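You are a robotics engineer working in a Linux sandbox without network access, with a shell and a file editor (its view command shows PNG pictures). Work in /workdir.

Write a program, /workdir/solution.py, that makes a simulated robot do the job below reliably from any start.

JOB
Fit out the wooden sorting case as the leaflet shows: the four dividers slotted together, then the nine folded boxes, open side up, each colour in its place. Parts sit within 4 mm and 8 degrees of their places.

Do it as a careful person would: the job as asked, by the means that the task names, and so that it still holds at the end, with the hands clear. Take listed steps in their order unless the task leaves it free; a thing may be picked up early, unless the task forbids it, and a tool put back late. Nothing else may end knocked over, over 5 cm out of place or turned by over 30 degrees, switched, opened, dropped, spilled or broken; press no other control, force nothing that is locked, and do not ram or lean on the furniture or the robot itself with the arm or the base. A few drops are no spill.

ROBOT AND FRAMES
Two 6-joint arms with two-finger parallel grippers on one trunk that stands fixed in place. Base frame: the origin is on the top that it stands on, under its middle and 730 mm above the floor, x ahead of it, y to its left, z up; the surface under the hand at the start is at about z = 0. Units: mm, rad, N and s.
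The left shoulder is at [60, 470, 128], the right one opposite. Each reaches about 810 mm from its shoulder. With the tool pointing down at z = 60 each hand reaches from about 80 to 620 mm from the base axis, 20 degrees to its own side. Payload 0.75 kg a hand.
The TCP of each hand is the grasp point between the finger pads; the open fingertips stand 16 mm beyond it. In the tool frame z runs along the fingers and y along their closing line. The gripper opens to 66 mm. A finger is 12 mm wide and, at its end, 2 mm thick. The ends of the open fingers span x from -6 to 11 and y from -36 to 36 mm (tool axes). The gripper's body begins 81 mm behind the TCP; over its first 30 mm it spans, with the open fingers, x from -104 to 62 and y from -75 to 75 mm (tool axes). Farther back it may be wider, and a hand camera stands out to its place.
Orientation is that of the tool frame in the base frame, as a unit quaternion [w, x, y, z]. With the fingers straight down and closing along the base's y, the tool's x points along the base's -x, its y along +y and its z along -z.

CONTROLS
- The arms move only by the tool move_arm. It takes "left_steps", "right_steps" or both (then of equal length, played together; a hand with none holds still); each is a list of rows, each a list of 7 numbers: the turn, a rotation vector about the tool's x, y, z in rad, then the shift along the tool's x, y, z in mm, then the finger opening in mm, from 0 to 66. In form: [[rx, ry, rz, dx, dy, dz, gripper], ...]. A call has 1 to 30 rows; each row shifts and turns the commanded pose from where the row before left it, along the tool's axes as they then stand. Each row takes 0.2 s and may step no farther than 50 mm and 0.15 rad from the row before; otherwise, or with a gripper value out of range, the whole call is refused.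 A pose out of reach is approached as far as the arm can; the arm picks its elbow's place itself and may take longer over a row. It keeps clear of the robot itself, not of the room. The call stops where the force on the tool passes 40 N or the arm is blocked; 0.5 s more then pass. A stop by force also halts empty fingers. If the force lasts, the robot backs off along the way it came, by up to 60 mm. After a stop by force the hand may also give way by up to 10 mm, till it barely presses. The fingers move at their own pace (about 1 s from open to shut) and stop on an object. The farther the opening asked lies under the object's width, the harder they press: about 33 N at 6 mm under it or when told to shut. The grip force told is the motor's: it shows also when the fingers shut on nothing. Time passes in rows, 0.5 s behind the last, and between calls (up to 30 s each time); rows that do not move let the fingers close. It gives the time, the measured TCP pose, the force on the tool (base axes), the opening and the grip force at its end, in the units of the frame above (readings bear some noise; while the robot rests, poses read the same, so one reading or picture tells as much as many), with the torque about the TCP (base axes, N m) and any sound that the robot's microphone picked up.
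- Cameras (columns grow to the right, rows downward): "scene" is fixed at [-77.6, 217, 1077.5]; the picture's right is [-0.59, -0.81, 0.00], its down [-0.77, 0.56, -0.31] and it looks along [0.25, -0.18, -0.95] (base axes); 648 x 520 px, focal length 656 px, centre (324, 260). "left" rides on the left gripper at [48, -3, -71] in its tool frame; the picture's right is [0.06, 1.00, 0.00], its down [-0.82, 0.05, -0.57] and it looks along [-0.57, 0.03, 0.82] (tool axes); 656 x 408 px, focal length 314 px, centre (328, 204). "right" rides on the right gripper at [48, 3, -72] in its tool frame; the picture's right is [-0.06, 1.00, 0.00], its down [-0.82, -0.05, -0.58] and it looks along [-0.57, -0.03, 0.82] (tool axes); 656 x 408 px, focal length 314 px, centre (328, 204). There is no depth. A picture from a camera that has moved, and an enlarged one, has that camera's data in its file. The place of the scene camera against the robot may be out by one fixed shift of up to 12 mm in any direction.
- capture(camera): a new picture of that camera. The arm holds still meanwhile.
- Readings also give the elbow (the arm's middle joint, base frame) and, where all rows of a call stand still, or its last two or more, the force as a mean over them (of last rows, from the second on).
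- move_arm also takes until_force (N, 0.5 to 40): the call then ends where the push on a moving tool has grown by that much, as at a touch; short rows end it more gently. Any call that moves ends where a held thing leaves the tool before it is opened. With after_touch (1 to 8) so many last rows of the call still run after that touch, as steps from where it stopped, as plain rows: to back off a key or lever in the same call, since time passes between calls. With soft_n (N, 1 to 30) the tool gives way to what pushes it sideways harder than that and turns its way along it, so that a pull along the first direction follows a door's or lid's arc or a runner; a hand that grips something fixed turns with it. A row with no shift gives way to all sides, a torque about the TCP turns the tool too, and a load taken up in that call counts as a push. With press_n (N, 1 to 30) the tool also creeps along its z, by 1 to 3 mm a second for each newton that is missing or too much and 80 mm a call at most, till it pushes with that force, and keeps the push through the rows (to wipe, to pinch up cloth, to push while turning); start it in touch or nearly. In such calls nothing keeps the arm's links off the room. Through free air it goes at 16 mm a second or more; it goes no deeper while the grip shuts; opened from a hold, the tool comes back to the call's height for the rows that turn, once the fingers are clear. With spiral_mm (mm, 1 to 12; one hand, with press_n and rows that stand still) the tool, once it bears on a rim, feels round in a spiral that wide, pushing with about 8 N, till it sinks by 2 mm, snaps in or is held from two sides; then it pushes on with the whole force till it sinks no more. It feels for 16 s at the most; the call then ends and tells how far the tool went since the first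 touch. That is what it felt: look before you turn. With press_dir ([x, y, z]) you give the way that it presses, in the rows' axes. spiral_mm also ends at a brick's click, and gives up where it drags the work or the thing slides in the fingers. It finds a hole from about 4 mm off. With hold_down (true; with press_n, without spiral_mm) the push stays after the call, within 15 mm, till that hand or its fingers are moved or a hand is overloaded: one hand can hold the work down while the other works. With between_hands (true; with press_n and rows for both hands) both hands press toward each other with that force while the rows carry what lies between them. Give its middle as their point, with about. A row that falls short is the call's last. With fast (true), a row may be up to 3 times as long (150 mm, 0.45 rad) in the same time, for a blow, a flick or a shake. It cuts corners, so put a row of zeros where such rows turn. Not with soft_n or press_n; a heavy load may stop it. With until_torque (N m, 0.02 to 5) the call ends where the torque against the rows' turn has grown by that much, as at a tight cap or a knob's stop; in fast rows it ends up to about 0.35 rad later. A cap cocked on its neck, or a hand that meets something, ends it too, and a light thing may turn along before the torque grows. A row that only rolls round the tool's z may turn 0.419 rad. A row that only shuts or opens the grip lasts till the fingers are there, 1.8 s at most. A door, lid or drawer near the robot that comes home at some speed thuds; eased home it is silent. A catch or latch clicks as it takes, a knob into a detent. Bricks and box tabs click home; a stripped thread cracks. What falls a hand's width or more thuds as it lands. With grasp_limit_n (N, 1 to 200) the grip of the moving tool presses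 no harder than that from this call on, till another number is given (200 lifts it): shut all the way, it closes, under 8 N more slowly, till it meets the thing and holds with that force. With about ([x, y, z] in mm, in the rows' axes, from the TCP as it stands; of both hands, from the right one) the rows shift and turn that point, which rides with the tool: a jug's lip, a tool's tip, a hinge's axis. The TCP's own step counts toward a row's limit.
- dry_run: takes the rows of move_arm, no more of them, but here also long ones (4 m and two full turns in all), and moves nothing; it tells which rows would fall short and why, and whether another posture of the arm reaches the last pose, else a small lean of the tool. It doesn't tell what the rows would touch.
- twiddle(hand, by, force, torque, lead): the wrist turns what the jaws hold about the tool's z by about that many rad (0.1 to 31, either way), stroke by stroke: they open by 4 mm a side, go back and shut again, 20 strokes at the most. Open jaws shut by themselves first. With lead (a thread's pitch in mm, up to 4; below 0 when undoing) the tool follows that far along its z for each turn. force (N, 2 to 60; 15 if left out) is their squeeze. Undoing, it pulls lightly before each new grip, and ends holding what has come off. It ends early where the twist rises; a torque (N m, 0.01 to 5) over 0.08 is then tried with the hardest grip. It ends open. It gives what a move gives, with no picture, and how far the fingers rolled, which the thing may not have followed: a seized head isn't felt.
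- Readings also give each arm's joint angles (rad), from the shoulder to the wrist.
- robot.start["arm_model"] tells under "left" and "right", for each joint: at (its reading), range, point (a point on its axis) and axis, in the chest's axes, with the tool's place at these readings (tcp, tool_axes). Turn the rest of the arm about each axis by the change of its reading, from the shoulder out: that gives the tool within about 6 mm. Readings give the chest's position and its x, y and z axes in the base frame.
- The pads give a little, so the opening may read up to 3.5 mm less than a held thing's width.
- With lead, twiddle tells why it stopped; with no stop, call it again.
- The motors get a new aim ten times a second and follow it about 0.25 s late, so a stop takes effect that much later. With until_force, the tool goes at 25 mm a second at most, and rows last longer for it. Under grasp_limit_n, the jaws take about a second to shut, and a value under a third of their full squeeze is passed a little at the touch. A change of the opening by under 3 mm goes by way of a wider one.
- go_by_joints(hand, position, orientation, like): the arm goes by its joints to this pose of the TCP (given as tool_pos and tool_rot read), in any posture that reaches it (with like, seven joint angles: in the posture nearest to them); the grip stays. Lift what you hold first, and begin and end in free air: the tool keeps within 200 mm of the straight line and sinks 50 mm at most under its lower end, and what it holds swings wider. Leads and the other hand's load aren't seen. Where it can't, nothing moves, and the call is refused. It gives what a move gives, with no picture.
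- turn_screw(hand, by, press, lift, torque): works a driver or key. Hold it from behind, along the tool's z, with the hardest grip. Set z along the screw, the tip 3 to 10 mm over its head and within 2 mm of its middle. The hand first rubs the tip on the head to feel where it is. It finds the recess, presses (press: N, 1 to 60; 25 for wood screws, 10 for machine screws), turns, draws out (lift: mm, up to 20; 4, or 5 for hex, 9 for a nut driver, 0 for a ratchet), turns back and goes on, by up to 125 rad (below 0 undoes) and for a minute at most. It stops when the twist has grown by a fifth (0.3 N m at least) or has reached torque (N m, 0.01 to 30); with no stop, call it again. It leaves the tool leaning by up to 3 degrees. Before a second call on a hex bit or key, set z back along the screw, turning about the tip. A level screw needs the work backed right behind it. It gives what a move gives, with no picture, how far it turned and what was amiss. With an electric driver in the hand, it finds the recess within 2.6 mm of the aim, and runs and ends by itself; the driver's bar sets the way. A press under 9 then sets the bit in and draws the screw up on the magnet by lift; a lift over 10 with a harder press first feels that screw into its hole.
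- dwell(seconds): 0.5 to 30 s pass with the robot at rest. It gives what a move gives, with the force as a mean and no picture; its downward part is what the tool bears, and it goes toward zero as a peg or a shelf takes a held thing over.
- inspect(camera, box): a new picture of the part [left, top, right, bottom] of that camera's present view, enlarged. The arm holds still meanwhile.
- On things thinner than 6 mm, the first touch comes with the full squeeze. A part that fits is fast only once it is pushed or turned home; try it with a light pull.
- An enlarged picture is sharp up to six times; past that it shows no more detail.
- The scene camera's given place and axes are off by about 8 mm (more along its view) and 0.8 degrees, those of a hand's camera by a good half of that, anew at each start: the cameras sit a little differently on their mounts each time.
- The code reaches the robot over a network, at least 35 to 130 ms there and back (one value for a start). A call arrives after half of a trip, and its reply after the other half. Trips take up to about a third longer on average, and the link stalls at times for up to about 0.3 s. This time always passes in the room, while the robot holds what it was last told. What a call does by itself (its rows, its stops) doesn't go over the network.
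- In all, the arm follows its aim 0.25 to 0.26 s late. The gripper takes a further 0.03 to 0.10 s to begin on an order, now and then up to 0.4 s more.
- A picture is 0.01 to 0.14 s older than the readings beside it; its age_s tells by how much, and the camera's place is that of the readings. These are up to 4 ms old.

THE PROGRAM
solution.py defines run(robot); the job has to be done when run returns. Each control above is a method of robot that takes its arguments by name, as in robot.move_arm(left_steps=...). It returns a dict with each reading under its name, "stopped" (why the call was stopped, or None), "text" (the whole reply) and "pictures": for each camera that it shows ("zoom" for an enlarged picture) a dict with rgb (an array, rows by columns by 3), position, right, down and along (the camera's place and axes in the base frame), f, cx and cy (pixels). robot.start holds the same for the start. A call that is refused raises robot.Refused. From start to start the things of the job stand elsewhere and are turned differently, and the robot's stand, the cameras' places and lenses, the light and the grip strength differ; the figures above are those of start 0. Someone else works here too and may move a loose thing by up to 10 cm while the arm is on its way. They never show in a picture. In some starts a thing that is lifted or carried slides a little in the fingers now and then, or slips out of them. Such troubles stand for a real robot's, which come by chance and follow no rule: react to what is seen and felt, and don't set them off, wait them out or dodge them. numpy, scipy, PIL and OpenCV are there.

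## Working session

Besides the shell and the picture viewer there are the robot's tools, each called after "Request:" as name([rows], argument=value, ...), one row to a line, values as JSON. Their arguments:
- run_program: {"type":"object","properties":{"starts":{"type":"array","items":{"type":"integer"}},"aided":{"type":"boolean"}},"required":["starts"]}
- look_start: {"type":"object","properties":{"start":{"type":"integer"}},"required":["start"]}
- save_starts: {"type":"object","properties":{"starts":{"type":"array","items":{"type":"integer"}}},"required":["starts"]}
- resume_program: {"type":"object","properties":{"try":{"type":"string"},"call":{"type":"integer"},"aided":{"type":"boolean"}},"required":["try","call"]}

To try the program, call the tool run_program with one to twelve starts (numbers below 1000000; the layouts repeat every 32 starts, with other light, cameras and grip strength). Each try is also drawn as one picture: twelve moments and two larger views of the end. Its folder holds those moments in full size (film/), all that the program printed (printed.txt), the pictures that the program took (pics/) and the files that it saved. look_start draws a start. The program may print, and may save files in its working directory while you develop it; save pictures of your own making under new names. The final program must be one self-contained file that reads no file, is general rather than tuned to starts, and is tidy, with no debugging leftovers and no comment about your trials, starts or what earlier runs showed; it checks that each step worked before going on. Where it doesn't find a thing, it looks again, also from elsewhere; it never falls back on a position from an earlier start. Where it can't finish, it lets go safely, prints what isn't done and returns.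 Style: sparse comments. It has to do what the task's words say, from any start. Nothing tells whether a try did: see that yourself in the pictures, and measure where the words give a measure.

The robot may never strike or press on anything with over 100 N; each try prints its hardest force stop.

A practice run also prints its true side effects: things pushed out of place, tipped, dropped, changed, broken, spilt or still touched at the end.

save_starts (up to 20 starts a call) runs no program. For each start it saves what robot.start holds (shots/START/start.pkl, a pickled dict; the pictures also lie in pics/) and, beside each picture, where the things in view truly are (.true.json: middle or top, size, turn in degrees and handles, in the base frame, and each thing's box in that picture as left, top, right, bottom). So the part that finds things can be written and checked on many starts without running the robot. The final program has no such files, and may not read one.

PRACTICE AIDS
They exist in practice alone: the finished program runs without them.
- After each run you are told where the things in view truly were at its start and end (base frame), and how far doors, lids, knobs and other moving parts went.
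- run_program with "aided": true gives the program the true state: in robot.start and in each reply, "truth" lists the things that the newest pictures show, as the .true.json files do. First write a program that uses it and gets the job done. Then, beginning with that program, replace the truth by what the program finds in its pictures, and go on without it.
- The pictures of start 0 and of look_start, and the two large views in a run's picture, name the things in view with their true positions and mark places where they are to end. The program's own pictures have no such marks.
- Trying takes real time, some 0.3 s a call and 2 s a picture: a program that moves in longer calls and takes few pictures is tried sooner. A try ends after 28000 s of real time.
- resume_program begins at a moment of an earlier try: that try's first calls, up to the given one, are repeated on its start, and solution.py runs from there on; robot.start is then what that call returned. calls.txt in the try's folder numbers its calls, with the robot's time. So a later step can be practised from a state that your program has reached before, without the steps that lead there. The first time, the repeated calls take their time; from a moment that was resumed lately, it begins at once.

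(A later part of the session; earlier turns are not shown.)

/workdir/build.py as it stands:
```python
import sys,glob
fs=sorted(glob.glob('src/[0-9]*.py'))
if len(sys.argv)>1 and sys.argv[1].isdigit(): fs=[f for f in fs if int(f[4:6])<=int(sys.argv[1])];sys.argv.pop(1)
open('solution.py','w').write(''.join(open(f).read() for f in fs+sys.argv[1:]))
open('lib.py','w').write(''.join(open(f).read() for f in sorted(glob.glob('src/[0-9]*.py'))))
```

```bash
cd /workdir && cat src/70_eyes.py
```

```text
# ---------------------------------------------------------------- looking

SURVEY = np.array([[-1.32, 0.19, 1.02, 0.6, 1.73, 1.98], [-0.94, -0.33, 1.61, 0.62, 1.75, 1.82],
                   [0.4, -0.81, 1.9, -0.48, 1.65, -2.36]])
LOOSE = {"case": sigmas((12, 12, 2), (1, 1, 5)), "box": sigmas((12, 12, 6), (10, 10, 20)),
         "divider": sigmas((15, 6, 6), (5, 4, 4))}
NEARBY = {"case": sigmas((3, 3, 1.5), (0.4, 0.4, 1)), "box": sigmas(3, 4), "divider": sigmas((6, 3, 3), (3, 1.5, 1.5))}
QUARTER = level(0, 0, 0, np.pi / 2)


def believable(match):
    support, fill, count = {"case": (0.72, 0.5, 50), "box": (0.5, 0.6, 14), "divider": (0.48, 0.5, 22)}[match.thing.kind]
    return match.support > support and match.count >= count and match.fill > fill


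def overlap(a, b):
    return np.mean(b.gaps(a.pose @ a.shape.core) < 2) > 0.4


def quarters(pose, like):
    """The pose of a square thing, turned by quarters so that it comes nearest to another."""
    return pose @ level(0, 0, 0, np.round((like.yaw - pose.yaw) / (np.pi / 2)) * np.pi / 2)


class Eyes:
    """Takes pictures and keeps the world's things where the pictures show them."""

    def __init__(self, world, pilot):
        self.world, self.pilot = world, pilot

    def look(self, arm, points=None):
        """A picture, enlarged around some points if they are given."""
        robot, other = self.world.robot, self.world.other(arm)
        if points is None:
            picture = robot.capture(camera=arm.side)["pictures"][arm.side]
        else:
            uv = self.preview(arm, arm.q).project(points)[0]
            size = np.array(HAND_PICTURE[::-1])
            low, high = np.clip(uv.min(0) - 12, 0, size - 60), np.clip(uv.max(0) + 12, 60, size)
            picture = robot.inspect(camera=arm.side, box=np.r_[low, high].round().tolist())["pictures"]["zoom"]
        return View(arm, picture, other.limbs() + other.fingers())

    def preview(self, arm, q):
        camera = Camera(arm.mount, HAND_LENS, HAND_PICTURE)
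        camera.hide(finger_pieces(arm.width), 6)
        camera.pose = arm.true(q) @ arm.mount
        return camera

    def blockers(self, thing):
        return self.world.things([thing]) + self.world.fixtures

    def vantage(self, arm, points, distances, slopes, cost, blockers=(), margin=35, enough=0.9):
        """The cheapest clear joint readings from which the camera sees enough of some points."""
        camera, best = self.preview(arm, arm.q), (0.4 * enough, None)
        for q in sorted(self.pilot.viewpoints(arm, points.mean(0), distances, slopes), key=cost):
            camera.pose = arm.true(q) @ arm.mount
            if camera.sees(points).mean() <= best[0]:
                continue
            share = camera.sees(points, blockers).mean()
            if share > best[0] and self.world.clearance(arm, [q])[0] > margin and \
                    (not self.world.other(arm).busy or self.world.apart(arm, [q])[0] > 55):
                best = share, q
                if share >= enough:
                    break
        if best[1] is None:
            raise Trouble(f"the {arm.side} camera finds no place to look from")
        return best[1]

    # ------------------------------------------------------------ getting its bearings

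    def survey(self, arm):
        views = []
        for q in SURVEY * (1 if arm.shoulder[1] > 0 else np.array([-1, 1, 1, -1, 1, -1])):
            self.pilot.travel(arm, q)
            views.append(self.look(arm))
        return views

    def sight_fingers(self, views):
        """The camera's mount, from the fingers' outline in the brightest of several pictures."""
        view = views[0].moved(CAMERA_MOUNT[views[0].arm.side])
        view.rgb, view.free = np.max([v.rgb for v in views], 0), np.ones_like(view.free)
        fingers = Thing("fingers", fingers_shape(view.width), Pose())
        return max((Match(fingers, [view.moved(view.pose.shifted(shift))], FIXED, sigmas(6, 0.4), edges=(14, 8, 4, 2, 1.5))
                    for shift in lattice(((-4, -4, 0), (4, 4, 0)), 4)), key=lambda match: match.merit)

    def sight_case(self, view):
        """The camera's place against the case, however far off it may be; None if the case isn't clear."""
        case, blockers = self.world.case, self.blockers(self.world.case)

        def fit(pose, start, outline, edges):
            return Match(case.at(pose), [start], FIXED, sigmas(25, 4), blockers, outline, edges + (3, 2, 1.5))

        places = [level(*guess.p[:2], MAT_TOP, guess.yaw) for guess in guesses(view, case, MAT_TOP + CASE_RIM - 4)]
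        places = [quarters(place, case.pose) for place in places] + [case.pose] if case.pose else places
        matches = [fit(place, view, *reaches) for place in places for reaches in (((20, 12, 6), (4,)), ((), (12, 8, 5)))]
        for _ in range(2):
            best = max(matches, key=lambda match: match.merit, default=None)
            if not best or best.support > 0.93:
                break
            matches = [best] + [fit(best.pose @ Pose(shift), best.views[0], (), (7, 5))
                                for shift in lattice(((-8, -8, 0), (8, 8, 0)), 8)]
        best = max(matches, key=lambda match: match.merit, default=None)
        return best if best and best.support > 0.82 and best.count > 80 else None

    def calibrate(self, calibration, views):
        """Adds what some views show of the case; returns how strongly they confirm where its deep grooves are."""
        votes = 0
        for view in views:
            view.place()
            match = self.sight_case(view)
            if match:
                calibration.add_case(match)
                calibration.solve()
                votes += match.merit - Match(match.thing.at(match.pose @ QUARTER), match.views, FIXED, SLACK, match.blockers).merit
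        return votes

    def telling_view(self, calibration, arm):
        """The view of the case that tells most about the arm's errors, for little travel."""
        doubt, scale = np.linalg.inv(calibration.information), 1 / sigmas(0.6, 0.1)

        def cost(q):
            J = calibration.jacobian(arm, q) * scale[:, None]
            return 1.2 * effort(q, arm.q) + 3 * max(abs(q[3]) - 0.8, 0) - np.linalg.slogdet(np.eye(6) + J @ doubt @ J.T)[1]

        case = self.world.case
        return self.vantage(arm, case.pose @ case.shape.core, (240, 300), (90, 72, 55), cost, margin=60, enough=0.6)

    def get_bearings(self):
        """Calibrates both arms and finds everything; tells whether the sightings of the case agree."""
        world, calibration, views, votes = self.world, Calibration(self.world), [], 0
        for thing in [world.case] + world.parts:
            thing.pose = None
        for arm in world.arms:
            self.pilot.park(world.other(arm))
            own = self.survey(arm)
            arm.gains = white_balance(own)
            fingers = self.sight_fingers(own)
            if fingers.support > 0.7:
                calibration.add_fingers(fingers)
                calibration.solve()
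                arm.doubt = 0.014
            votes += self.calibrate(calibration, own)
            views += own
        if not world.case.pose:
            return False
        self.find_room(views)
        for arm in world.arms[::-1]:
            for _ in range(9):
                if sum(sighting[0] is arm for sighting in calibration.sightings) < 7:
                    self.pilot.travel(arm, self.telling_view(calibration, arm), 45)
                    votes += self.calibrate(calibration, [self.look(arm)])
            self.pilot.park(arm)
        if votes < 0:
            world.case.pose = world.case.pose @ QUARTER
        self.find_room(views)
        for part in world.boxes + world.strips:
            self.find(part, views)
        self.find_bumps(views)
        return all(sum(s[0] is arm and misfit < 60 for s, misfit in zip(calibration.sightings, calibration.misfits)) >= 5
                   for arm in world.arms)

    def find_room(self, views):
        """The mat and the leaflet."""
        world = self.world
        for view in views:
            view.place()
        place = fused_place(views, "mat", MAT_TOP, MAT_PATTERN)
        if place:
            mat = Match(world.mat.at(place.raised(-MAT_TOP)), views, sigmas((10, 10, 0.1), (0.01, 0.01, 2)),
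                        sigmas(1, 0.2), world.things(), (14, 8, 4), ())
            world.mat.pose = mat.pose
        place = fused_place(views, "white", MAT_TOP, LEAFLET_PATTERN)
        if place:
            sheet = world.leaflet.at(place @ Pose((0, 0, 4), rot_y(-LEAFLET_SLOPE)))
            world.leaflet.pose = Match(sheet, views, sigmas((4, 12, 8), (2, 2, 1)), sigmas(1, 0.2), (), (14, 8, 4), ()).pose

    def find_bumps(self, views):
        """The small wooden holders on the mat."""
        world, found, seen = self.world, 0, 0
        for view in views:
            wood, shown, grid = from_above(view, view.like("wood"), MAT_TOP + 4, 3.0)
            found, seen = found + wood, seen + shown
        _, _, stats, centres = cv2.connectedComponentsWithStats((found > 0.4 * seen + 0.1).astype(np.uint8))
        places = [grid[0, 0] * (1, 1, 0) + (3 * x, 3 * y, MAT_TOP) for (x, y), s in zip(centres, stats)
                  if 6 < s[cv2.CC_STAT_AREA] and max(s[2:4]) < 13]
        world.bumps = [block(((-10, -10, 0), (10, 10, 6)), Pose(p)) for p in places
                       if world.ground(p) > 0 and all(thing.gaps(p[None])[0] > 12 for thing in world.things(world.strips))]

    # ------------------------------------------------------------ finding and following things

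    def rests(self, part, guess):
        """The ways a part may lie at a guessed place."""
        def at(height, yaw=0.0, roll=0.0):
            return level(*guess.p[:2], ground + height, guess.yaw + yaw) @ Pose(R=rot_x(roll))

        ground = self.world.ground(guess @ corners(part.shape.bounds * (0.8, 0.8, 0))).mean()
        if part.kind == "case":
            return [quarters(at(0), part.pose)]
        if part.kind == "box":
            return [at(BOX_HIGH / 2)] + [at(BOX_WIDE / 2, k * np.pi / 4, np.pi / 2) for k in range(4)]
        return [at(STRIP_HIGH / 2), at(STRIP_THICK / 2, 0, np.pi / 2)]

    def refine(self, thing, pose, views, spread, outline):
        """Fits a thing from a first pose, either way up; the right way up has the benefit of the doubt."""
        blockers = self.blockers(thing) if thing.kind != "case" else self.around_case(pose)
        least = 0.03 if thing.kind == "case" else 0.2
        views = [view for view in views if view.sees(pose @ thing.shape.core, blockers).mean() > least]
        if not views:
            return None
        firm = np.ones(6)
        if thing.kind == "divider" and abs(pose.R[2, 2]) > 0.75:
            firm[3] = 0.002
        match = Match(thing.at(pose), views, spread * firm, SLACK, blockers, outline)
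        if thing.kind == "case":
            return match
        turned = Match(thing.at(match.pose @ Pose(R=rot_x(np.pi))), views, NEARBY[thing.kind] * firm, SLACK, blockers)
        favour = 0.04 if thing.kind == "box" else 0.08
        return max(match, turned, key=lambda m: m.merit + favour * m.count * m.pose.R[2, 2])

    def align(self, view):
        """The view, moved till it shows the case where that is known to be; None if the case is not there."""
        case = self.world.case
        match = max((Match(case, [view], FIXED, sigmas(3, 0.4), self.blockers(case), edges=first + (3, 2, 1.5))
                     for first in ((), (9, 5))), key=lambda m: m.merit)
        return match.views[0] if believable(match) else None

    def around_case(self, pose):
        """What may hide the case's edges, were it at this pose."""
        world = self.world
        return [t.at(pose @ world.seats[t]) if t in world.seats else t for t in self.blockers(world.case)]

    def find(self, thing, views):
        """Looks for a thing everywhere in the views; tells whether it was found."""
        world, matches, explained = self.world, [], []
        alike = [t for t in world.things([thing]) if t.shape.colour == thing.shape.colour or t is world.leaflet]
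        for view in views:
            for guess in guesses(view, thing, 18, alike):
                if any(norm(guess.p - g.p) < 12 and (thing.kind != "divider" or abs(wrap(guess.yaw - g.yaw, np.pi)) < 0.1)
                       for g in explained):
                    continue
                raised = thing.kind != "case" and world.case.gaps(guess @ lattice(thing.shape.bounds, 30)).min() < 25
                for pose, lift in itertools.product(self.rests(thing, guess), (0, 10, 22) if raised else (0,)):
                    sight = pose.p - view.pose.p
                    pose = pose.shifted(sight / sight[2] * lift)
                    match = self.refine(thing, pose, views, LOOSE[thing.kind], (12, 7, 4))
                    if match and believable(match) and not any(overlap(match.thing, other) for other in alike):
                        matches.append(match)
                        explained.append(guess)
        if matches:
            world.put(thing, max(matches, key=lambda match: match.merit * match.fill - match.strain / 2).pose)
        return bool(matches)

    def track(self, thing, views):
        """Measures a thing that should be about where it was; tells whether it is."""
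        matches = [self.refine(thing, thing.pose, views, NEARBY[thing.kind], ()),
                   self.refine(thing, thing.pose, views, LOOSE[thing.kind], (9, 5, 3))] if thing.pose else []
        matches = [match for match in matches if match and believable(match)]
        if matches:
            self.world.put(thing, max(matches, key=lambda match: match.merit - match.strain / 2).pose)
        return bool(matches)

    def locate(self, thing, arm=None):
        """Looks at a thing, from several places if need be; returns the view that shows it, if one does."""
        world, before = self.world, []
        free = [a for a in world.arms if not a.busy]
        blockers = [t for t in self.blockers(thing) if t not in world.seats] + \
            [t for a in world.arms if a.busy for t in a.limbs()]
        for distance in (230, 320, 390) if thing.pose else ():
            arm = arm or min(free, key=lambda a: norm(thing.pose.p - a.shoulder))
            self.open_wide(arm)
            spot = thing.pose.p

            def cost(q):
                sight = unit((arm.true(q) @ arm.mount).p - spot)
                return effort(q, arm.q) + 2.5 * (1 - sight[2]) + sum(2 * ramp(sight @ old, 0.8, 0.97) for old in before)

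            try:
                self.pilot.travel(arm, self.vantage(arm, thing.pose @ thing.shape.core,
                                                    (distance + 50 * (thing.kind == "case"),), (90, 75, 58, 44), cost,
                                                    blockers), 25)
            except Trouble:
                continue
            view = self.look(arm)
            before.append(unit(view.pose.p - spot))
            if self.track(thing, [view]) or self.find(thing, [view]):
                return view
        for arm in free:
            self.open_wide(arm)
            if self.find(thing, self.survey(arm)):
                return None
        raise Trouble(f"the {thing.name} is not to be seen")

    def open_wide(self, arm):
        if arm.grip < OPEN:
            arm.set_grip(OPEN)

    def review(self, view, skip):
        """Notices other loose parts that a view shows to have been moved."""
        world = self.world
        for part in world.parts:
            if part.pose and part not in skip and part not in world.seats and norm(part.pose.p - view.pose.p) < 330 \
                    and not self.shows(part, view, 13) and not self.find(part, [view]):
                world.strays.add(part)

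    def shows(self, part, view, tolerance=3):
        """False if the view should show a part's colour at its place and does not."""
        points = part.pose @ part.shape.core
        seen = view.sees(points, self.blockers(part))
        near = cv2.dilate(view.like(part.shape.colour), np.ones((tolerance, tolerance)))
        return seen.mean() < 0.3 or view.values(near, view.project(points[seen])[0][:, None]).mean() > 0.6
```

```bash
cd /workdir && cat src/80_hands.py
```

```text
# ---------------------------------------------------------------- picking up and putting down

HOVER = 65.0
SQUEEZE = {"box": 8, "divider": 14}
Grasp = collections.namedtuple("Grasp", "pose span opening cost")
Plan = collections.namedtuple("Plan", "cost arm grasp target")


def cheapest(plans):
    return min(filter(None, plans), key=lambda plan: plan.cost, default=None)


def tool_at(tip, R):
    return Pose(tip, R) @ Pose(-FINGERTIP)


def lifted(pose, height):
    """The tool drawn back upward in the plane of its pads."""
    across = pose.R[:, 1]
    return pose.shifted(unit(UP - across * across[2]) * height)


def box_grasps(leans):
    return [Grasp(tool_at((0, 0, 4 if abs(lean) < 30 else 0), rot_z(k * np.pi / 2) @ DOWN @ rot_y(lean * DEG)),
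                  BOX_WIDE, opening, abs(lean) / 20 + (OPEN - opening) / 6)
            for k in range(4) for lean in leans for opening in (OPEN, 59)]


def edge_grasps(roll=0.0, leans=(0, -18, 18)):
    """Across a divider's thickness, from its upper edge or, rolled by pi, from its lower one."""
    return [Grasp(Pose(R=rot_x(roll)) @ tool_at((along, 0, abs(lean) / 10 - 3.5), rot_z(k * np.pi) @ DOWN @ rot_y(lean * DEG)),
                  STRIP_THICK, 16, abs(lean) / 15 + abs(abs(along) - (52 if roll else 0)) / 18)
            for k in range(2) for lean in leans for along in (0, -13, 13, -52, 52)]


def face_grasps():
    """Across the width of a divider that lies flat, off its middle so that the other hand can take it there."""
    return [Grasp(tool_at((along, -2.5 * side, 0),
                          rot_x(-side * np.pi / 2) @ rot_z(k * np.pi) @ DOWN @ rot_y(lean * DEG)),
                  STRIP_HIGH, 30, abs(lean) / 8 + abs(abs(along) - 52) / 15)
            for side in (-1, 1) for k in range(2) for lean in (0, -15, 15) for along in (-72, -52, 52, 72)]


def is_upright(pose):
    return pose.R[2, 2] > 0.75


def grasps_for(part, pose):
    if part.kind == "box":
        return box_grasps((0, -12, 12, -24, 24) if is_upright(pose) else (-45, 45, -135, 135))
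    return edge_grasps() if is_upright(pose) else face_grasps() + edge_grasps(np.pi)


class Hands:
    def __init__(self, world, pilot, eyes):
        self.world, self.pilot, self.eyes = world, pilot, eyes

    def awkwardness(self, arm, pose, width, part):
        """What it costs to come down to a tool pose; infinite if it cannot be done."""
        if pose.R[2, 2] > -0.55:
            return np.inf
        path = []
        for height in (HOVER, 0, 8, 18, 35):
            q = arm.joints_for(lifted(pose, height))
            if q is None or q[2] < 0.52 or (path and np.abs(q - path[0]).max() > 0.6):
                return np.inf
            path.append(q)
        world, q = self.world, np.array(path)
        room = world.room(arm, path, width, world.obstacles([part]), False).min()
        if room < -4 or arm.body(path[1], width, False)[-BULKY_POINTS:, 2].min() < MAT_TOP + 8:
            return np.inf
        return 2 * ramp(-room, -9, 1) + 4 * ramp(-room, -1, 4) + 3 * ramp(-q[:, 2].min(), -0.95, -0.52) + \
            ramp(q[:, 2].max(), 2.4, 2.8) + ramp(np.abs(q[:, 5]).max(), 2.5, 2.95)

    def place_cost(self, arm, part, hold, span, target):
        return self.awkwardness(arm, target @ hold.inv(), span + 4, part)

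    def plan(self, part, pose, targets):
        """The best way for an arm to take a part from this pose to one of the targets, if there is one."""
        best = Plan(np.inf, None, None, None)
        for grasp, arm in itertools.product(sorted(grasps_for(part, pose), key=lambda g: g.cost), self.world.arms):
            if grasp.cost < best.cost:
                taking = grasp.cost + self.awkwardness(arm, pose @ grasp.pose, grasp.opening, part)
                for target in targets:
                    cost = taking + (0.1 * norm(rotvec(target.R @ pose.R.T)) if target else 0)
                    if target and cost < best.cost:
                        cost += self.place_cost(arm, part, grasp.pose.inv(), grasp.span, target)
                    if cost < best.cost:
                        best = Plan(cost, arm, grasp, target)
        return best if best.arm else None

    def pick(self, part, planner):
        """Goes over a part, measures it there and takes it; planner(part) gives the plan for where it now lies."""
        world, pilot, eyes = self.world, self.pilot, self.eyes
        views = []
        for _ in range(5):
            plan = planner(part)
            if part.kind == "divider" and not views:
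                views = [view for view in [eyes.locate(part, plan.arm)] if view]
                plan = planner(part)
            arm, before = plan.arm, part.pose
            eyes.open_wide(arm)
            pilot.travel(arm, arm.joints_for(lifted(part.pose @ plan.grasp.pose, HOVER)))
            view = eyes.look(arm)
            if not eyes.track(part, [v for v in views if v.arm is arm] + [view]) or not eyes.shows(part, view):
                if not eyes.find(part, [view]):
                    eyes.locate(part, arm)
                views = []
                continue
            eyes.review(view, [part])
            strays = [stray for stray in world.strays if norm(stray.pose.p - part.pose.p) < 220]
            for stray in strays:
                eyes.locate(stray, arm)
            change, pose = part.pose.minus(before), part.pose @ plan.grasp.pose
            if not strays and norm(change[:3]) < 15 and norm(change[3:]) < 12 * DEG and \
                    self.awkwardness(arm, pose, plan.grasp.opening, part) < np.inf:
                arm.grip = plan.grasp.opening
                pilot.settle(arm, lifted(pose, 24), 1.3)
                self.take(arm, part, plan.grasp)
                self.withdraw(arm)
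                self.check_grip(arm)
                return
        raise Trouble(f"the {part.name} could not be measured")

    def take(self, arm, part, grasp):
        arm.busy = True
        stopped = self.pilot.slide(arm, part.pose @ grasp.pose)
        if stopped:
            raise Trouble(f"the way to the {part.name} is blocked: {stopped}")
        self.shut(arm, part, grasp.span)

    def shut(self, arm, part, span):
        """The fingers centre the part between them and turn it square to them."""
        hold = arm.pose.inv() @ part.pose
        arm.set_grip(0, grasp_limit_n=SQUEEZE[part.kind])
        across = np.argmax(np.abs(hold.R[1]))
        axis = hold.R[:, across] * np.sign(hold.R[1, across])
        arm.held, arm.span = part, span
        arm.hold = Pose(hold.p * (1, 0, 1), rot(np.cross(axis, (0, 1, 0))) @ hold.R)
        self.world.seat(part, None)
        self.check_grip(arm)

    def grips(self, arm):
        return arm.span - min(4.5, 0.6 * arm.span) < arm.width < arm.span + 4

    def check_grip(self, arm):
        if not self.grips(arm):
            raise Trouble(f"the {arm.held.name} is not in the fingers")

    def check_hold(self, arm, views):
        """Measures how the part lies in a hand, which it may have slid or swung in; tells whether it could."""
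        part = arm.held
        spread = sigmas(4, 4) if part.kind == "box" else sigmas(4, (0.005, 3, 2))
        near = [(Pose(), ()), (Pose(), (5, 3)), (Pose(3 * UP), (4,)), (Pose(-3 * UP), (4,)), (Pose(), (14, 8, 4))]
        swung = [(Pose(FINGERTIP, rot_y(angle * DEG)) @ Pose(-FINGERTIP), (14, 8, 4))
                 for angle in (-7, 7, -15, 15, -24, 24, -35, 35)]
        for starts in (near, swung):
            matches = [Match(part.at(arm.pose @ slip @ arm.hold), views, spread, sigmas(0.1, 0.01),
                             [self.world.case, *self.world.seats], outline, (3, 2, 1.5, 1.5)) for slip, outline in starts]
            best = max(filter(believable, matches), key=lambda match: match.merit, default=None)
            if best:
                part.pose, arm.hold = best.pose, arm.pose.inv() @ best.pose
                return True
        return False

    def carry(self, arm, pose):
        """Brings the held part to a pose."""
        q = arm.joints_for(pose @ arm.hold.inv())
        if q is None:
            raise Trouble(f"the {arm.side} arm does not reach")
        self.pilot.travel(arm, q)
        self.check_grip(arm)

    def set_down(self, arm, target):
        self.carry(arm, target.raised(55))
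        self.pilot.settle(arm, target.raised(20) @ arm.hold.inv(), 2.0)
        self.pilot.slide(arm, target.raised(-0.5) @ arm.hold.inv())
        self.release(arm, 8)

    def release(self, arm, extra):
        """Opens a little, and draws the hand up."""
        arm.held = None
        arm.set_grip(min(arm.width + extra, OPEN))
        self.withdraw(arm)

    def withdraw(self, arm):
        pose = arm.pose
        for height in (HOVER, 40, 20):
            if arm.line(pose, lifted(pose, height), 10):
                self.pilot.slide(arm, lifted(pose, height), 10)
                break
        arm.busy = bool(arm.held)

    def meeting(self, giver, taker):
        """A pose of the held divider at which the taker can have it by its upper edge, and that grasp."""
        given = (giver.hold.inv() @ FINGERTIP)[0]
        grasps = [g for g in edge_grasps(leans=(0,)) if abs((g.pose @ FINGERTIP)[0] - given) > 45]
        options = []
        for x, y, yaw, roll in itertools.product((240, 310), (-70, 0, 70), np.arange(12) * 30 * DEG,
                                                 np.array([-80, -60, -45, 45, 60, 80]) * DEG):
            pose = level(x, y, 170, yaw) @ Pose(R=rot_x(roll))
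            giving = [giver.joints_for(pose @ giver.hold.inv() @ Pose(-UP * back)) for back in (0, HOVER)]
            if any(q is None for q in giving):
                continue
            for grasp in grasps:
                taking = [taker.joints_for(pose @ grasp.pose @ Pose(-UP * back)) for back in (0, HOVER)]
                if all(q is not None for q in taking):
                    joints = np.array(giving + taking)
                    slack = np.minimum(joints - JOINT_RANGE[:, 0], JOINT_RANGE[:, 1] - joints).min()
                    options.append((grasp.cost - 5 * min(slack, 0.45) + 0.3 * np.abs(joints[:, 3]).max(),
                                    pose, grasp, giving[0], taking[0]))
        for _, pose, grasp, giving, taking in sorted(options, key=lambda option: option[0]):
            if min(self.world.clearance(giver, [giving])[0], self.world.clearance(taker, [taking])[0]) > 30:
                return pose, grasp
        raise Trouble("the hands find no place to meet")

    def hand_over(self, giver):
        """Turns a divider upright by passing it to the other hand."""
        pilot, eyes, taker, part = self.pilot, self.eyes, self.world.other(giver), giver.held
        pose, grasp = self.meeting(giver, taker)
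        self.carry(giver, pose)
        eyes.open_wide(taker)
        pilot.travel(taker, taker.joints_for(pose @ grasp.pose @ Pose(-UP * HOVER)))
        if not self.check_hold(giver, [eyes.look(taker)]):
            raise Trouble(f"the {part.name} does not show in the {giver.side} hand")
        taker.grip = 26
        pilot.settle(taker, part.pose @ grasp.pose @ Pose(-UP * 35), 1.5)
        self.take(taker, part, grasp)
        giver.held = None
        giver.set_grip(giver.width + 16)
        pilot.slide(giver, giver.pose @ Pose(-UP * 55), 10)
        giver.busy = False
        pilot.park(giver)
```

```bash
cd /workdir && cat src/90_job.py; cat dbg/log.py
```

```text
# ---------------------------------------------------------------- the job

CAGE = 5.5


def strip_ends(part, target):
    """Where a divider's two ends are, against where they would be at a target."""
    ends = np.array([(-1, 0, 0), (1, 0, 0)]) * STRIP_LENGTH[part.shape.colour] / 2
    return target.inv() @ part.pose @ ends - ends


class Job:
    def __init__(self, robot):
        self.world = World(robot)
        self.pilot = Pilot(self.world)
        self.eyes = Eyes(self.world, self.pilot)
        self.hands = Hands(self.world, self.pilot, self.eyes)

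    def places(self, part):
        """The poses at which a part may end, in the case's frame: x to the right, y to the far side."""
        if part.kind == "box":
            row, column = divmod(self.world.boxes.index(part), 3)
            return [level(2 * GROOVE_AT * (column - 1), 2 * GROOVE_AT * (1 - row), CASE_FLOOR + BOX_HIGH / 2,
                          k * np.pi / 2) for k in range(4)]
        turn = Pose() if part.shape.colour == "dark" else QUARTER
        slots = [turn @ level(0, side * GROOVE_AT, CASE_FLOOR + STRIP_HIGH / 2, k * np.pi)
                 for side in (-1, 1) for k in range(2)]
        taken = [seat for other, seat in self.world.seats.items() if other is not part]
        return [slot for slot in slots if all(norm(slot.p - seat.p) > 10 for seat in taken)]

    def targets(self, part):
        return [self.world.case.pose @ place for place in self.places(part)]

    def is_home(self, part):
        """Tells whether a part, as last measured, sits in its place, and notes it there if so."""
        world = self.world
        measured = world.case.pose.inv() @ part.pose
        for place in self.places(part):
            off = measured.minus(place)
            if norm(off[:2]) < 5 and abs(off[2]) < 5 and norm(off[3:]) < (8 if part.kind == "box" else 6) * DEG:
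                if part.kind == "box":
                    world.seat(part, place.shifted(np.r_[np.clip(off[:2], -2, 2), 0]))
                    return True
                if np.abs(strip_ends(part, world.case.pose @ place)).max() < 3:
                    world.seat(part, place)
                    return True
        world.seat(part, None)
        return False

    # ------------------------------------------------------------ planning

    def spots(self, part):
        """Poses on free, level ground near both arms, the best first."""
        world, ranked = self.world, []
        half = part.shape.bounds[1]
        centres = lattice(((100, -240, 0), (500, 240, 0)), 20)
        for yaw in (0,) if part.kind == "box" else np.arange(4) * np.pi / 4:
            print_ = lattice(((-half[0] - 6, -half[1] - 6, 0), (half[0] + 6, half[1] + 6, 0)), 14) @ rot_z(yaw).T
            points = centres[:, None] + print_
            ground = world.ground(points)
            points = (points + UP * (ground[..., None] + 3)).reshape(-1, 3)
            room = np.min([thing.gaps(points) for thing in world.obstacles([part])], 0).reshape(len(centres), -1).min(1)
            far = np.max([norm((centres - arm.shoulder)[:, :2]) for arm in world.arms], 0)
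            free = (room > 4) & (np.ptp(ground, axis=1) == 0) & (np.abs(world.case.pose.inv() @ centres)[:, :2].max(1) > 100)
            ranked += [(far[k] / 40 - min(room[k], 35) / 12, level(*centres[k, :2], ground[k, 0] + half[2], yaw))
                       for k in np.nonzero(free)[0]]
        chosen = []
        for _, spot in sorted(ranked, key=lambda entry: entry[0]):
            if all(norm(spot.p - other.p) > 45 for other in chosen):
                chosen.append(spot)
                yield spot

    def stopovers(self, part):
        """Ways to stand a part on a spot from which it can go into the case, each with the cost of going on."""
        turns = 4 if part.kind == "box" else 2
        for spot in itertools.islice(self.spots(part), 12):
            onward = self.hands.plan(part, spot, self.targets(part))
            if onward:
                yield [spot @ level(0, 0, 0, 2 * np.pi * k / turns) for k in range(turns)], onward.cost

    def on_its_side(self, part):
        return [spot.raised((BOX_WIDE - BOX_HIGH) / 2) @ Pose(R=rot_z(a) @ rot_x(np.pi / 2) @ rot_z(b))
                for spot in itertools.islice(self.spots(part), 8)
                for a, b in itertools.product(np.arange(4) * np.pi / 2, repeat=2)]

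    def route(self, part):
        """How to take a part: straight to its place, or to a stopover if that is easier."""
        plan = functools.partial(self.hands.plan, part, part.pose)
        if part.kind == "divider" and not is_upright(part.pose):
            plans = [plan([None])]
        else:
            plans = [plan(self.targets(part))] if is_upright(part.pose) else [None]
            if not plans[0] or plans[0].cost > 5:
                for poses, onward in self.stopovers(part):
                    first = plan(poses)
                    plans += [first._replace(cost=first.cost + onward + 2)] if first else []
                    if len(plans) > 3:
                        break
            if not any(plans) and part.kind == "box":
                plans = [plan(self.on_its_side(part))]
        if not any(plans):
            raise Trouble(f"no hand can get at the {part.name}")
        return cheapest(plans)

    def easiest(self, arm, targets):
        """The index of the target that the held part gets to most easily, with the cost."""
        costs = [self.hands.place_cost(arm, arm.held, arm.hold, arm.span, target) +
                 0.1 * norm(rotvec(target.R @ arm.held.pose.R.T)) for target in targets]
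        return int(np.argmin(costs)), min(costs)

    # ------------------------------------------------------------ putting parts in

    def deliver(self, arm):
        """Takes the held part one stage nearer to its place."""
        part = arm.held
        if part.kind == "divider" and arm.hold.R[2, 2] > -0.7:
            return self.hands.hand_over(arm)
        best, cost = self.easiest(arm, self.targets(part))
        if cost == np.inf:
            return self.set_aside(arm)
        (self.drop_in if part.kind == "box" else self.slot_in)(arm, self.places(part)[best])

    def set_aside(self, arm):
        part = arm.held
        choices = itertools.chain((poses for poses, _ in self.stopovers(part)),
                                  (self.on_its_side(part) for _ in range(part.kind == "box")))
        for poses in choices:
            best, cost = self.easiest(arm, poses)
            if cost < 4:
                return self.hands.set_down(arm, poses[best])
        raise Trouble(f"there is no room to put down the {part.name}")

    def case_stays(self, view, arm):
        """Measures the case in a view, else has an arm look for it; tells whether it is about where it was."""
        case, before = self.world.case, self.world.case.pose
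        if not self.eyes.track(case, [view]):
            self.eyes.locate(case, arm)
        change = case.pose.minus(before)
        return norm(change[:3]) < 10 and norm(change[3:]) < 4 * DEG

    def drop_in(self, arm, place):
        """Lowers a box into its cell, guided by the hand's own camera."""
        world, pilot, eyes, hands, box = self.world, self.pilot, self.eyes, self.hands, arm.held
        hands.carry(arm, (world.case.pose @ place).raised(55))
        view = eyes.look(arm)
        hands.check_hold(arm, [view])
        if not self.case_stays(view, world.other(arm)):
            return
        tool = world.case.pose @ place @ arm.hold.inv()
        pilot.settle(arm, tool.raised(BOX_HIGH + 5), 0.9, 6)
        hands.check_grip(arm)
        pilot.slide(arm, tool.raised(2.5))
        if arm.pose.p[2] > tool.p[2] + 9:
            raise Trouble(f"the {box.name} does not go into its cell")
        hands.release(arm, 5)
        eyes.open_wide(arm)
        view = eyes.look(arm)
        if not (eyes.track(world.case, [view]) and eyes.track(box, [view]) and self.is_home(box)):
            raise Trouble(f"the {box.name} is not seen to sit in its cell")

    def watch_slot(self, holder, target, earlier=None):
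        """Brings the free hand's camera to where it sees both ends of a slot: from the side, or across an earlier view."""
        world, eyes, watcher = self.world, self.eyes, self.world.other(holder)
        ends = np.vstack([target @ lattice(((x - 10, -5, 8), (x + 10, 5, 27)), 10) for x in (-90, 90)])
        down = (target.raised(19) @ holder.hold.inv()) @ holder.pose.inv()
        blockers = [t.at(down @ t.pose) for t in holder.limbs() + holder.fingers()] + world.fixtures

        def angle(camera):
            _, y, z = target.inv() @ camera.p
            return np.arctan2(z, y)

        def cost(q):
            across = np.sin(angle(watcher.true(q) @ watcher.mount) - (angle(earlier.pose) if earlier else np.pi / 2))
            return 0.3 * effort(q, watcher.q) - (5 if earlier else 2.5) * abs(across)

        eyes.open_wide(watcher)
        self.pilot.travel(watcher, eyes.vantage(watcher, ends, (250, 320), (33, 44, 56), cost, blockers, enough=1), 25)

    def close_up(self, holder):
        """The free hand's enlarged view of the case, placed by it."""
        case, watcher = self.world.case, self.world.other(holder)
        view = self.eyes.align(self.eyes.look(watcher, np.vstack([case.corners(), case.corners() + 22 * UP])))
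        if not view:
            raise Trouble("the case has moved")
        return view

    def slot_in(self, arm, place):
        """Lines a divider up over its grooves, as seen from two sides by the other hand, and lets it slide in."""
        world, pilot, hands, strip, watcher = self.world, self.pilot, self.hands, arm.held, self.world.other(arm)

        def measure(*views):
            hands.check_grip(arm)
            if not hands.check_hold(arm, views):
                raise Trouble(f"the {strip.name} does not show in the {arm.side} hand")

        hands.carry(arm, (world.case.pose @ place).raised(55))
        self.watch_slot(arm, world.case.pose @ place)
        view = self.eyes.look(watcher)
        if not self.case_stays(view, watcher):
            return
        measure(self.eyes.look(watcher, strip.corners()))
        target = world.case.pose @ place
        if hands.place_cost(arm, strip, arm.hold, arm.span, target) == np.inf:
            return
        pilot.settle(arm, target.raised(27) @ arm.hold.inv(), 1.5, 4, 96)
        first, then = self.close_up(arm), arm.pose
        self.watch_slot(arm, target, first)
        for attempt in range(6):
            if attempt:
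                pilot.settle(arm, target.raised(19) @ arm.hold.inv(), 0.4, 10, 96)
            measure(first.moved(arm.pose @ then.inv() @ first.pose), self.close_up(arm))
            ends = strip_ends(strip, target.raised(19))
            if np.all(np.abs(ends) < (0.4, 0.5, 2)):
                break
        arm.held = None
        arm.set_grip(CAGE)
        self.coax(arm, strip, target)

    def measure_drop(self, arm, strip, target):
        """Finds how far each end of a loosened divider has gone down."""
        view, length = self.close_up(arm), STRIP_LENGTH[strip.shape.colour]
        poses = [target @ Pose((0, 0, (a + b) / 2), rot_y((a - b) / length))
                 for a, b in itertools.product((0, 5, 10, STRIP_HIGH), repeat=2)]
        best = max((Match(strip.at(pose), [view], sigmas((1, 0.4, 0.2), (1, 0.1, 0.3)), sigmas(0.01, 0.001),
                          [self.world.case, *self.world.seats], edges=(5, 3, 2, 1.5)) for pose in poses),
                   key=lambda match: match.merit - match.strain / 2)
        if not believable(best):
            raise Trouble(f"the {strip.name} does not show over its grooves")
        strip.pose = best.pose
        return strip_ends(strip, target)

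    def coax(self, arm, strip, target):
        """Helps a divider down that hangs in its grooves; if it stays up, takes it again."""
        pilot, hands = self.pilot, self.hands
        for sway in (0, 2, -2, 0, 2.8, -2.8, None):
            heights = self.measure_drop(arm, strip, target)[:, 2]
            if self.is_home(strip):
                return hands.release(arm, 5)
            if heights.min() > 13:
                break
            tool = target.raised(heights.mean() + 1) @ arm.hold.inv()
            if sway:
                pilot.slide(arm, tool.shifted(target.R[:, 1] * sway), 1.2)
                continue
            arm.set_grip(11)
            pilot.slide(arm, tool, 4)
            if sway is None:
                break
            arm.set_grip(0)
            low_end = target.R[:, 0] * np.sign(heights[0] - heights[1])
            pilot.slide(arm, tool.shifted(2.2 * low_end if heights.max() > 13 else -UP * heights.mean()), 1.2)
            arm.set_grip(CAGE)
        hands.shut(arm, strip, STRIP_THICK)
        hands.withdraw(arm)

    # ------------------------------------------------------------ the whole of it

    def recover(self, part):
        """Frees the hands after a step went wrong."""
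        world, hands = self.world, self.hands
        for arm in world.arms:
            if arm.held and not hands.grips(arm):
                part.pose, arm.held = Pose(part.pose.p * (1, 1, 0) + UP * 22, part.pose.R), None
        for arm in world.arms:
            if arm.busy and not arm.held:
                hands.release(arm, 8)
            elif arm.held and arm.pose.p[2] < 110:
                hands.withdraw(arm)
        if not any(arm.held for arm in world.arms):
            world.strays.add(part)

    def fit(self, part):
        """Works on a part till it sits in its place; tells whether it does."""
        world, failures, in_a_row = self.world, 0, 0
        for _ in range(40):
            holder = next((arm for arm in world.arms if arm.held), None)
            try:
                if holder:
                    (self.set_aside if in_a_row % 3 == 2 else self.deliver)(holder)
                elif not part.pose or part in world.strays:
                    self.eyes.locate(part)
                    self.is_home(part)
                else:
                    self.hands.pick(part, self.route)
                in_a_row = 0
            except Trouble as trouble:
                print(f"Trying again: {trouble}.")
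                failures, in_a_row = failures + 1, in_a_row + 1
                self.recover(part)
            if part in world.seats or failures > 11:
                break
        return part in world.seats

    def inspect(self):
        """Looks the case over from above, and unseats what is not in its place."""
        world, eyes = self.world, self.eyes
        view = eyes.locate(world.case) or eyes.locate(world.case)
        for part in list(world.seats) if view else []:
            if not (eyes.shows(part, view) if part.kind == "divider" else eyes.track(part, [view]) and self.is_home(part)):
                world.seat(part, None)
                world.strays.add(part)

    def work(self):
        world = self.world
        if not any(self.eyes.get_bearings() for _ in range(3)):
            raise Trouble("the case cannot be measured")
        world.case.pose = min(world.case.pose, world.case.pose @ QUARTER @ QUARTER, key=lambda pose: pose.R[1, 0])
        for _ in range(3):
            for part in world.parts:
                if part not in world.seats and not self.fit(part):
                    raise Trouble(f"the {part.name} could not be put in")
            self.inspect()
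            if len(world.seats) == len(world.parts):
                return

    def finish(self):
        """Lets go of whatever is held and takes the hands out of the way."""
        for arm in self.world.arms:
            with contextlib.suppress(Trouble):
                if arm.held:
                    self.set_aside(arm)
            with contextlib.suppress(Trouble):
                if arm.held:
                    self.pilot.slide(arm, arm.pose.raised(MAT_TOP + 2 - arm.held.corners()[:, 2].min()))
            if arm.busy:
                self.hands.release(arm, 10)
        for arm in self.world.arms:
            with contextlib.suppress(Trouble):
                self.pilot.park(arm)


def run(robot):
    job = Job(robot)
    try:
        job.work()
    except Trouble as trouble:
        print(f"Giving up: {trouble}.")
    job.finish()
    missing = [part.name for part in job.world.parts if part not in job.world.seats]
    print("Not in place: " + ", ".join(missing) + "." if missing else "All parts are in place.")


import pickle, time, traceback, builtins
np.set_printoptions(precision=1, suppress=True, linewidth=200)
DBG = {}


def state(w):
    P = lambda p: p and (p.p, p.R)
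    T = [w.case, w.mat, w.leaflet] + w.parts
    return dict(poses=[P(t.pose) for t in T], seats={T.index(k): P(v) for k, v in w.seats.items()}, bumps=[b.pose.p for b in w.bumps],
                arms=[dict(base=P(a.base), offsets=a.offsets, mount=P(a.mount), doubt=a.doubt, gains=a.gains, q=a.q, width=a.width,
                           held=a.held and T.index(a.held), hold=P(a.hold), busy=a.busy, span=getattr(a, "span", 0)) for a in w.arms])


class Logged:
    def __init__(self, robot):
        self._r = robot; self.Refused = robot.Refused; self.start = robot.start; self.log = [("start", {}, self.slim(robot.start))]
        self.time = 0; self.states = {}; self.pics = 0; self.world = None

    def slim(self, r):
        d = {k: v for k, v in r.items() if k not in ("pictures", "text")}
        d["pictures"] = {k: {a: b for a, b in v.items() if a != "rgb"} for k, v in r.get("pictures", {}).items()}
        return d

    def __getattr__(self, name):
        def call(**kw):
            if self.world and name in ("capture", "inspect"):
                self.states[self.pics] = state(self.world); self.pics += 1
            try:
                r = getattr(self._r, name)(**kw)
            except self.Refused as e:
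                self.log.append((name, kw, str(e))); note("REFUSED", e); raise
            self.log.append((name, kw, self.slim(r))); self.time = r.get("time", self.time)
            if r.get("stopped"): note("STOPPED", r["stopped"][:150])
            return r
        return call

    def save(self):
        self.states["end"] = state(self.world)
        pickle.dump(self.log, open("log.pkl", "wb")); pickle.dump(self.states, open("states.pkl", "wb"))
        open("trace.txt", "w").write("\n".join(DBG["lines"]))


def note(*a):
    r = DBG["robot"]
    DBG["lines"].append("%6.1f c%d p%d cpu%d " % (r.time, len(r.log) - 1, r.pics - 1, time.process_time()) + " ".join(str(x).replace("\n", "") for x in a))


def brief(x):
    if isinstance(x, Thing): return x.name
    if isinstance(x, Arm): return x.side
    if isinstance(x, Pose): return "(%.1f %.1f %.1f y%.1f t%.0f)" % (*x.p, x.yaw / DEG, np.arccos(np.clip(x.R[2, 2], -1, 1)) / DEG)
    if isinstance(x, Plan): return "plan %.1f %s g%.1f open%d %s" % (x.cost, x.arm.side, x.grasp.cost, x.grasp.opening, brief(x.target))
    if isinstance(x, (bool, np.bool_, int, float, np.ndarray)): return str(x)
    return "-" if x is None else "."


def traced(cls, name, before=False, extra=None):
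    f = getattr(cls, name)
    def g(self, *a, **k):
        if before: note(">", name, *map(brief, a))
        try:
            r = f(self, *a, **k)
        except Trouble as e:
            note("!", name, e); DBG["robot"].states["t%d" % len(DBG["robot"].log)] = state(DBG["robot"].world); raise
        if not before: note(name, *map(brief, a), "->", brief(r), extra(self, *a) if extra else "")
        return r
    setattr(cls, name, g)


for c, n in ((Hands, "pick"), (Hands, "hand_over"), (Hands, "set_down"), (Job, "slot_in"), (Job, "drop_in"), (Job, "recover"), (Eyes, "locate"), (Job, "inspect"), (Job, "fit")):
    traced(c, n, True)
traced(Eyes, "get_bearings", extra=lambda s: [t.name for t in s.world.parts if not t.pose])
traced(Eyes, "track", extra=lambda s, t, v: brief(t.pose))
traced(Eyes, "find", extra=lambda s, t, v: brief(t.pose))
traced(Job, "watch_slot", extra=lambda s, h, t, *e: t.inv() @ (s.world.other(h).pose @ s.world.other(h).mount).p); traced(Job, "route"); traced(Job, "measure_drop")
traced(Job, "is_home", extra=lambda s, t: brief(s.world.case.pose.inv() @ t.pose))
traced(Hands, "shut", extra=lambda s, a, *r: "w%.1f %s" % (a.width, brief(a.hold)))
traced(Hands, "check_hold", extra=lambda s, a, v: "%s in case %s" % (brief(a.hold), brief(s.world.case.pose.inv() @ a.held.pose)))
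traced(Pilot, "settle", extra=lambda s, a, p, *r: a.pose @ FINGERTIP - p @ FINGERTIP)
traced(Pilot, "slide", extra=lambda s, a, p, *r: a.pose @ FINGERTIP - p @ FINGERTIP)
_run, _init = run, World.__init__


def init(self, robot):
    _init(self, robot); robot.world = self


World.__init__ = init


def run(robot):
    robot = Logged(robot); DBG.update(robot=robot, lines=[])
    try:
        _run(robot)
    except Exception:
        print(traceback.format_exc()[-900:])
    print("time", robot.time, "cpu", int(time.process_time()))
    robot.save()
```

```bash
cd /workdir && python build.py dbg/log.py
```

```text
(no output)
```

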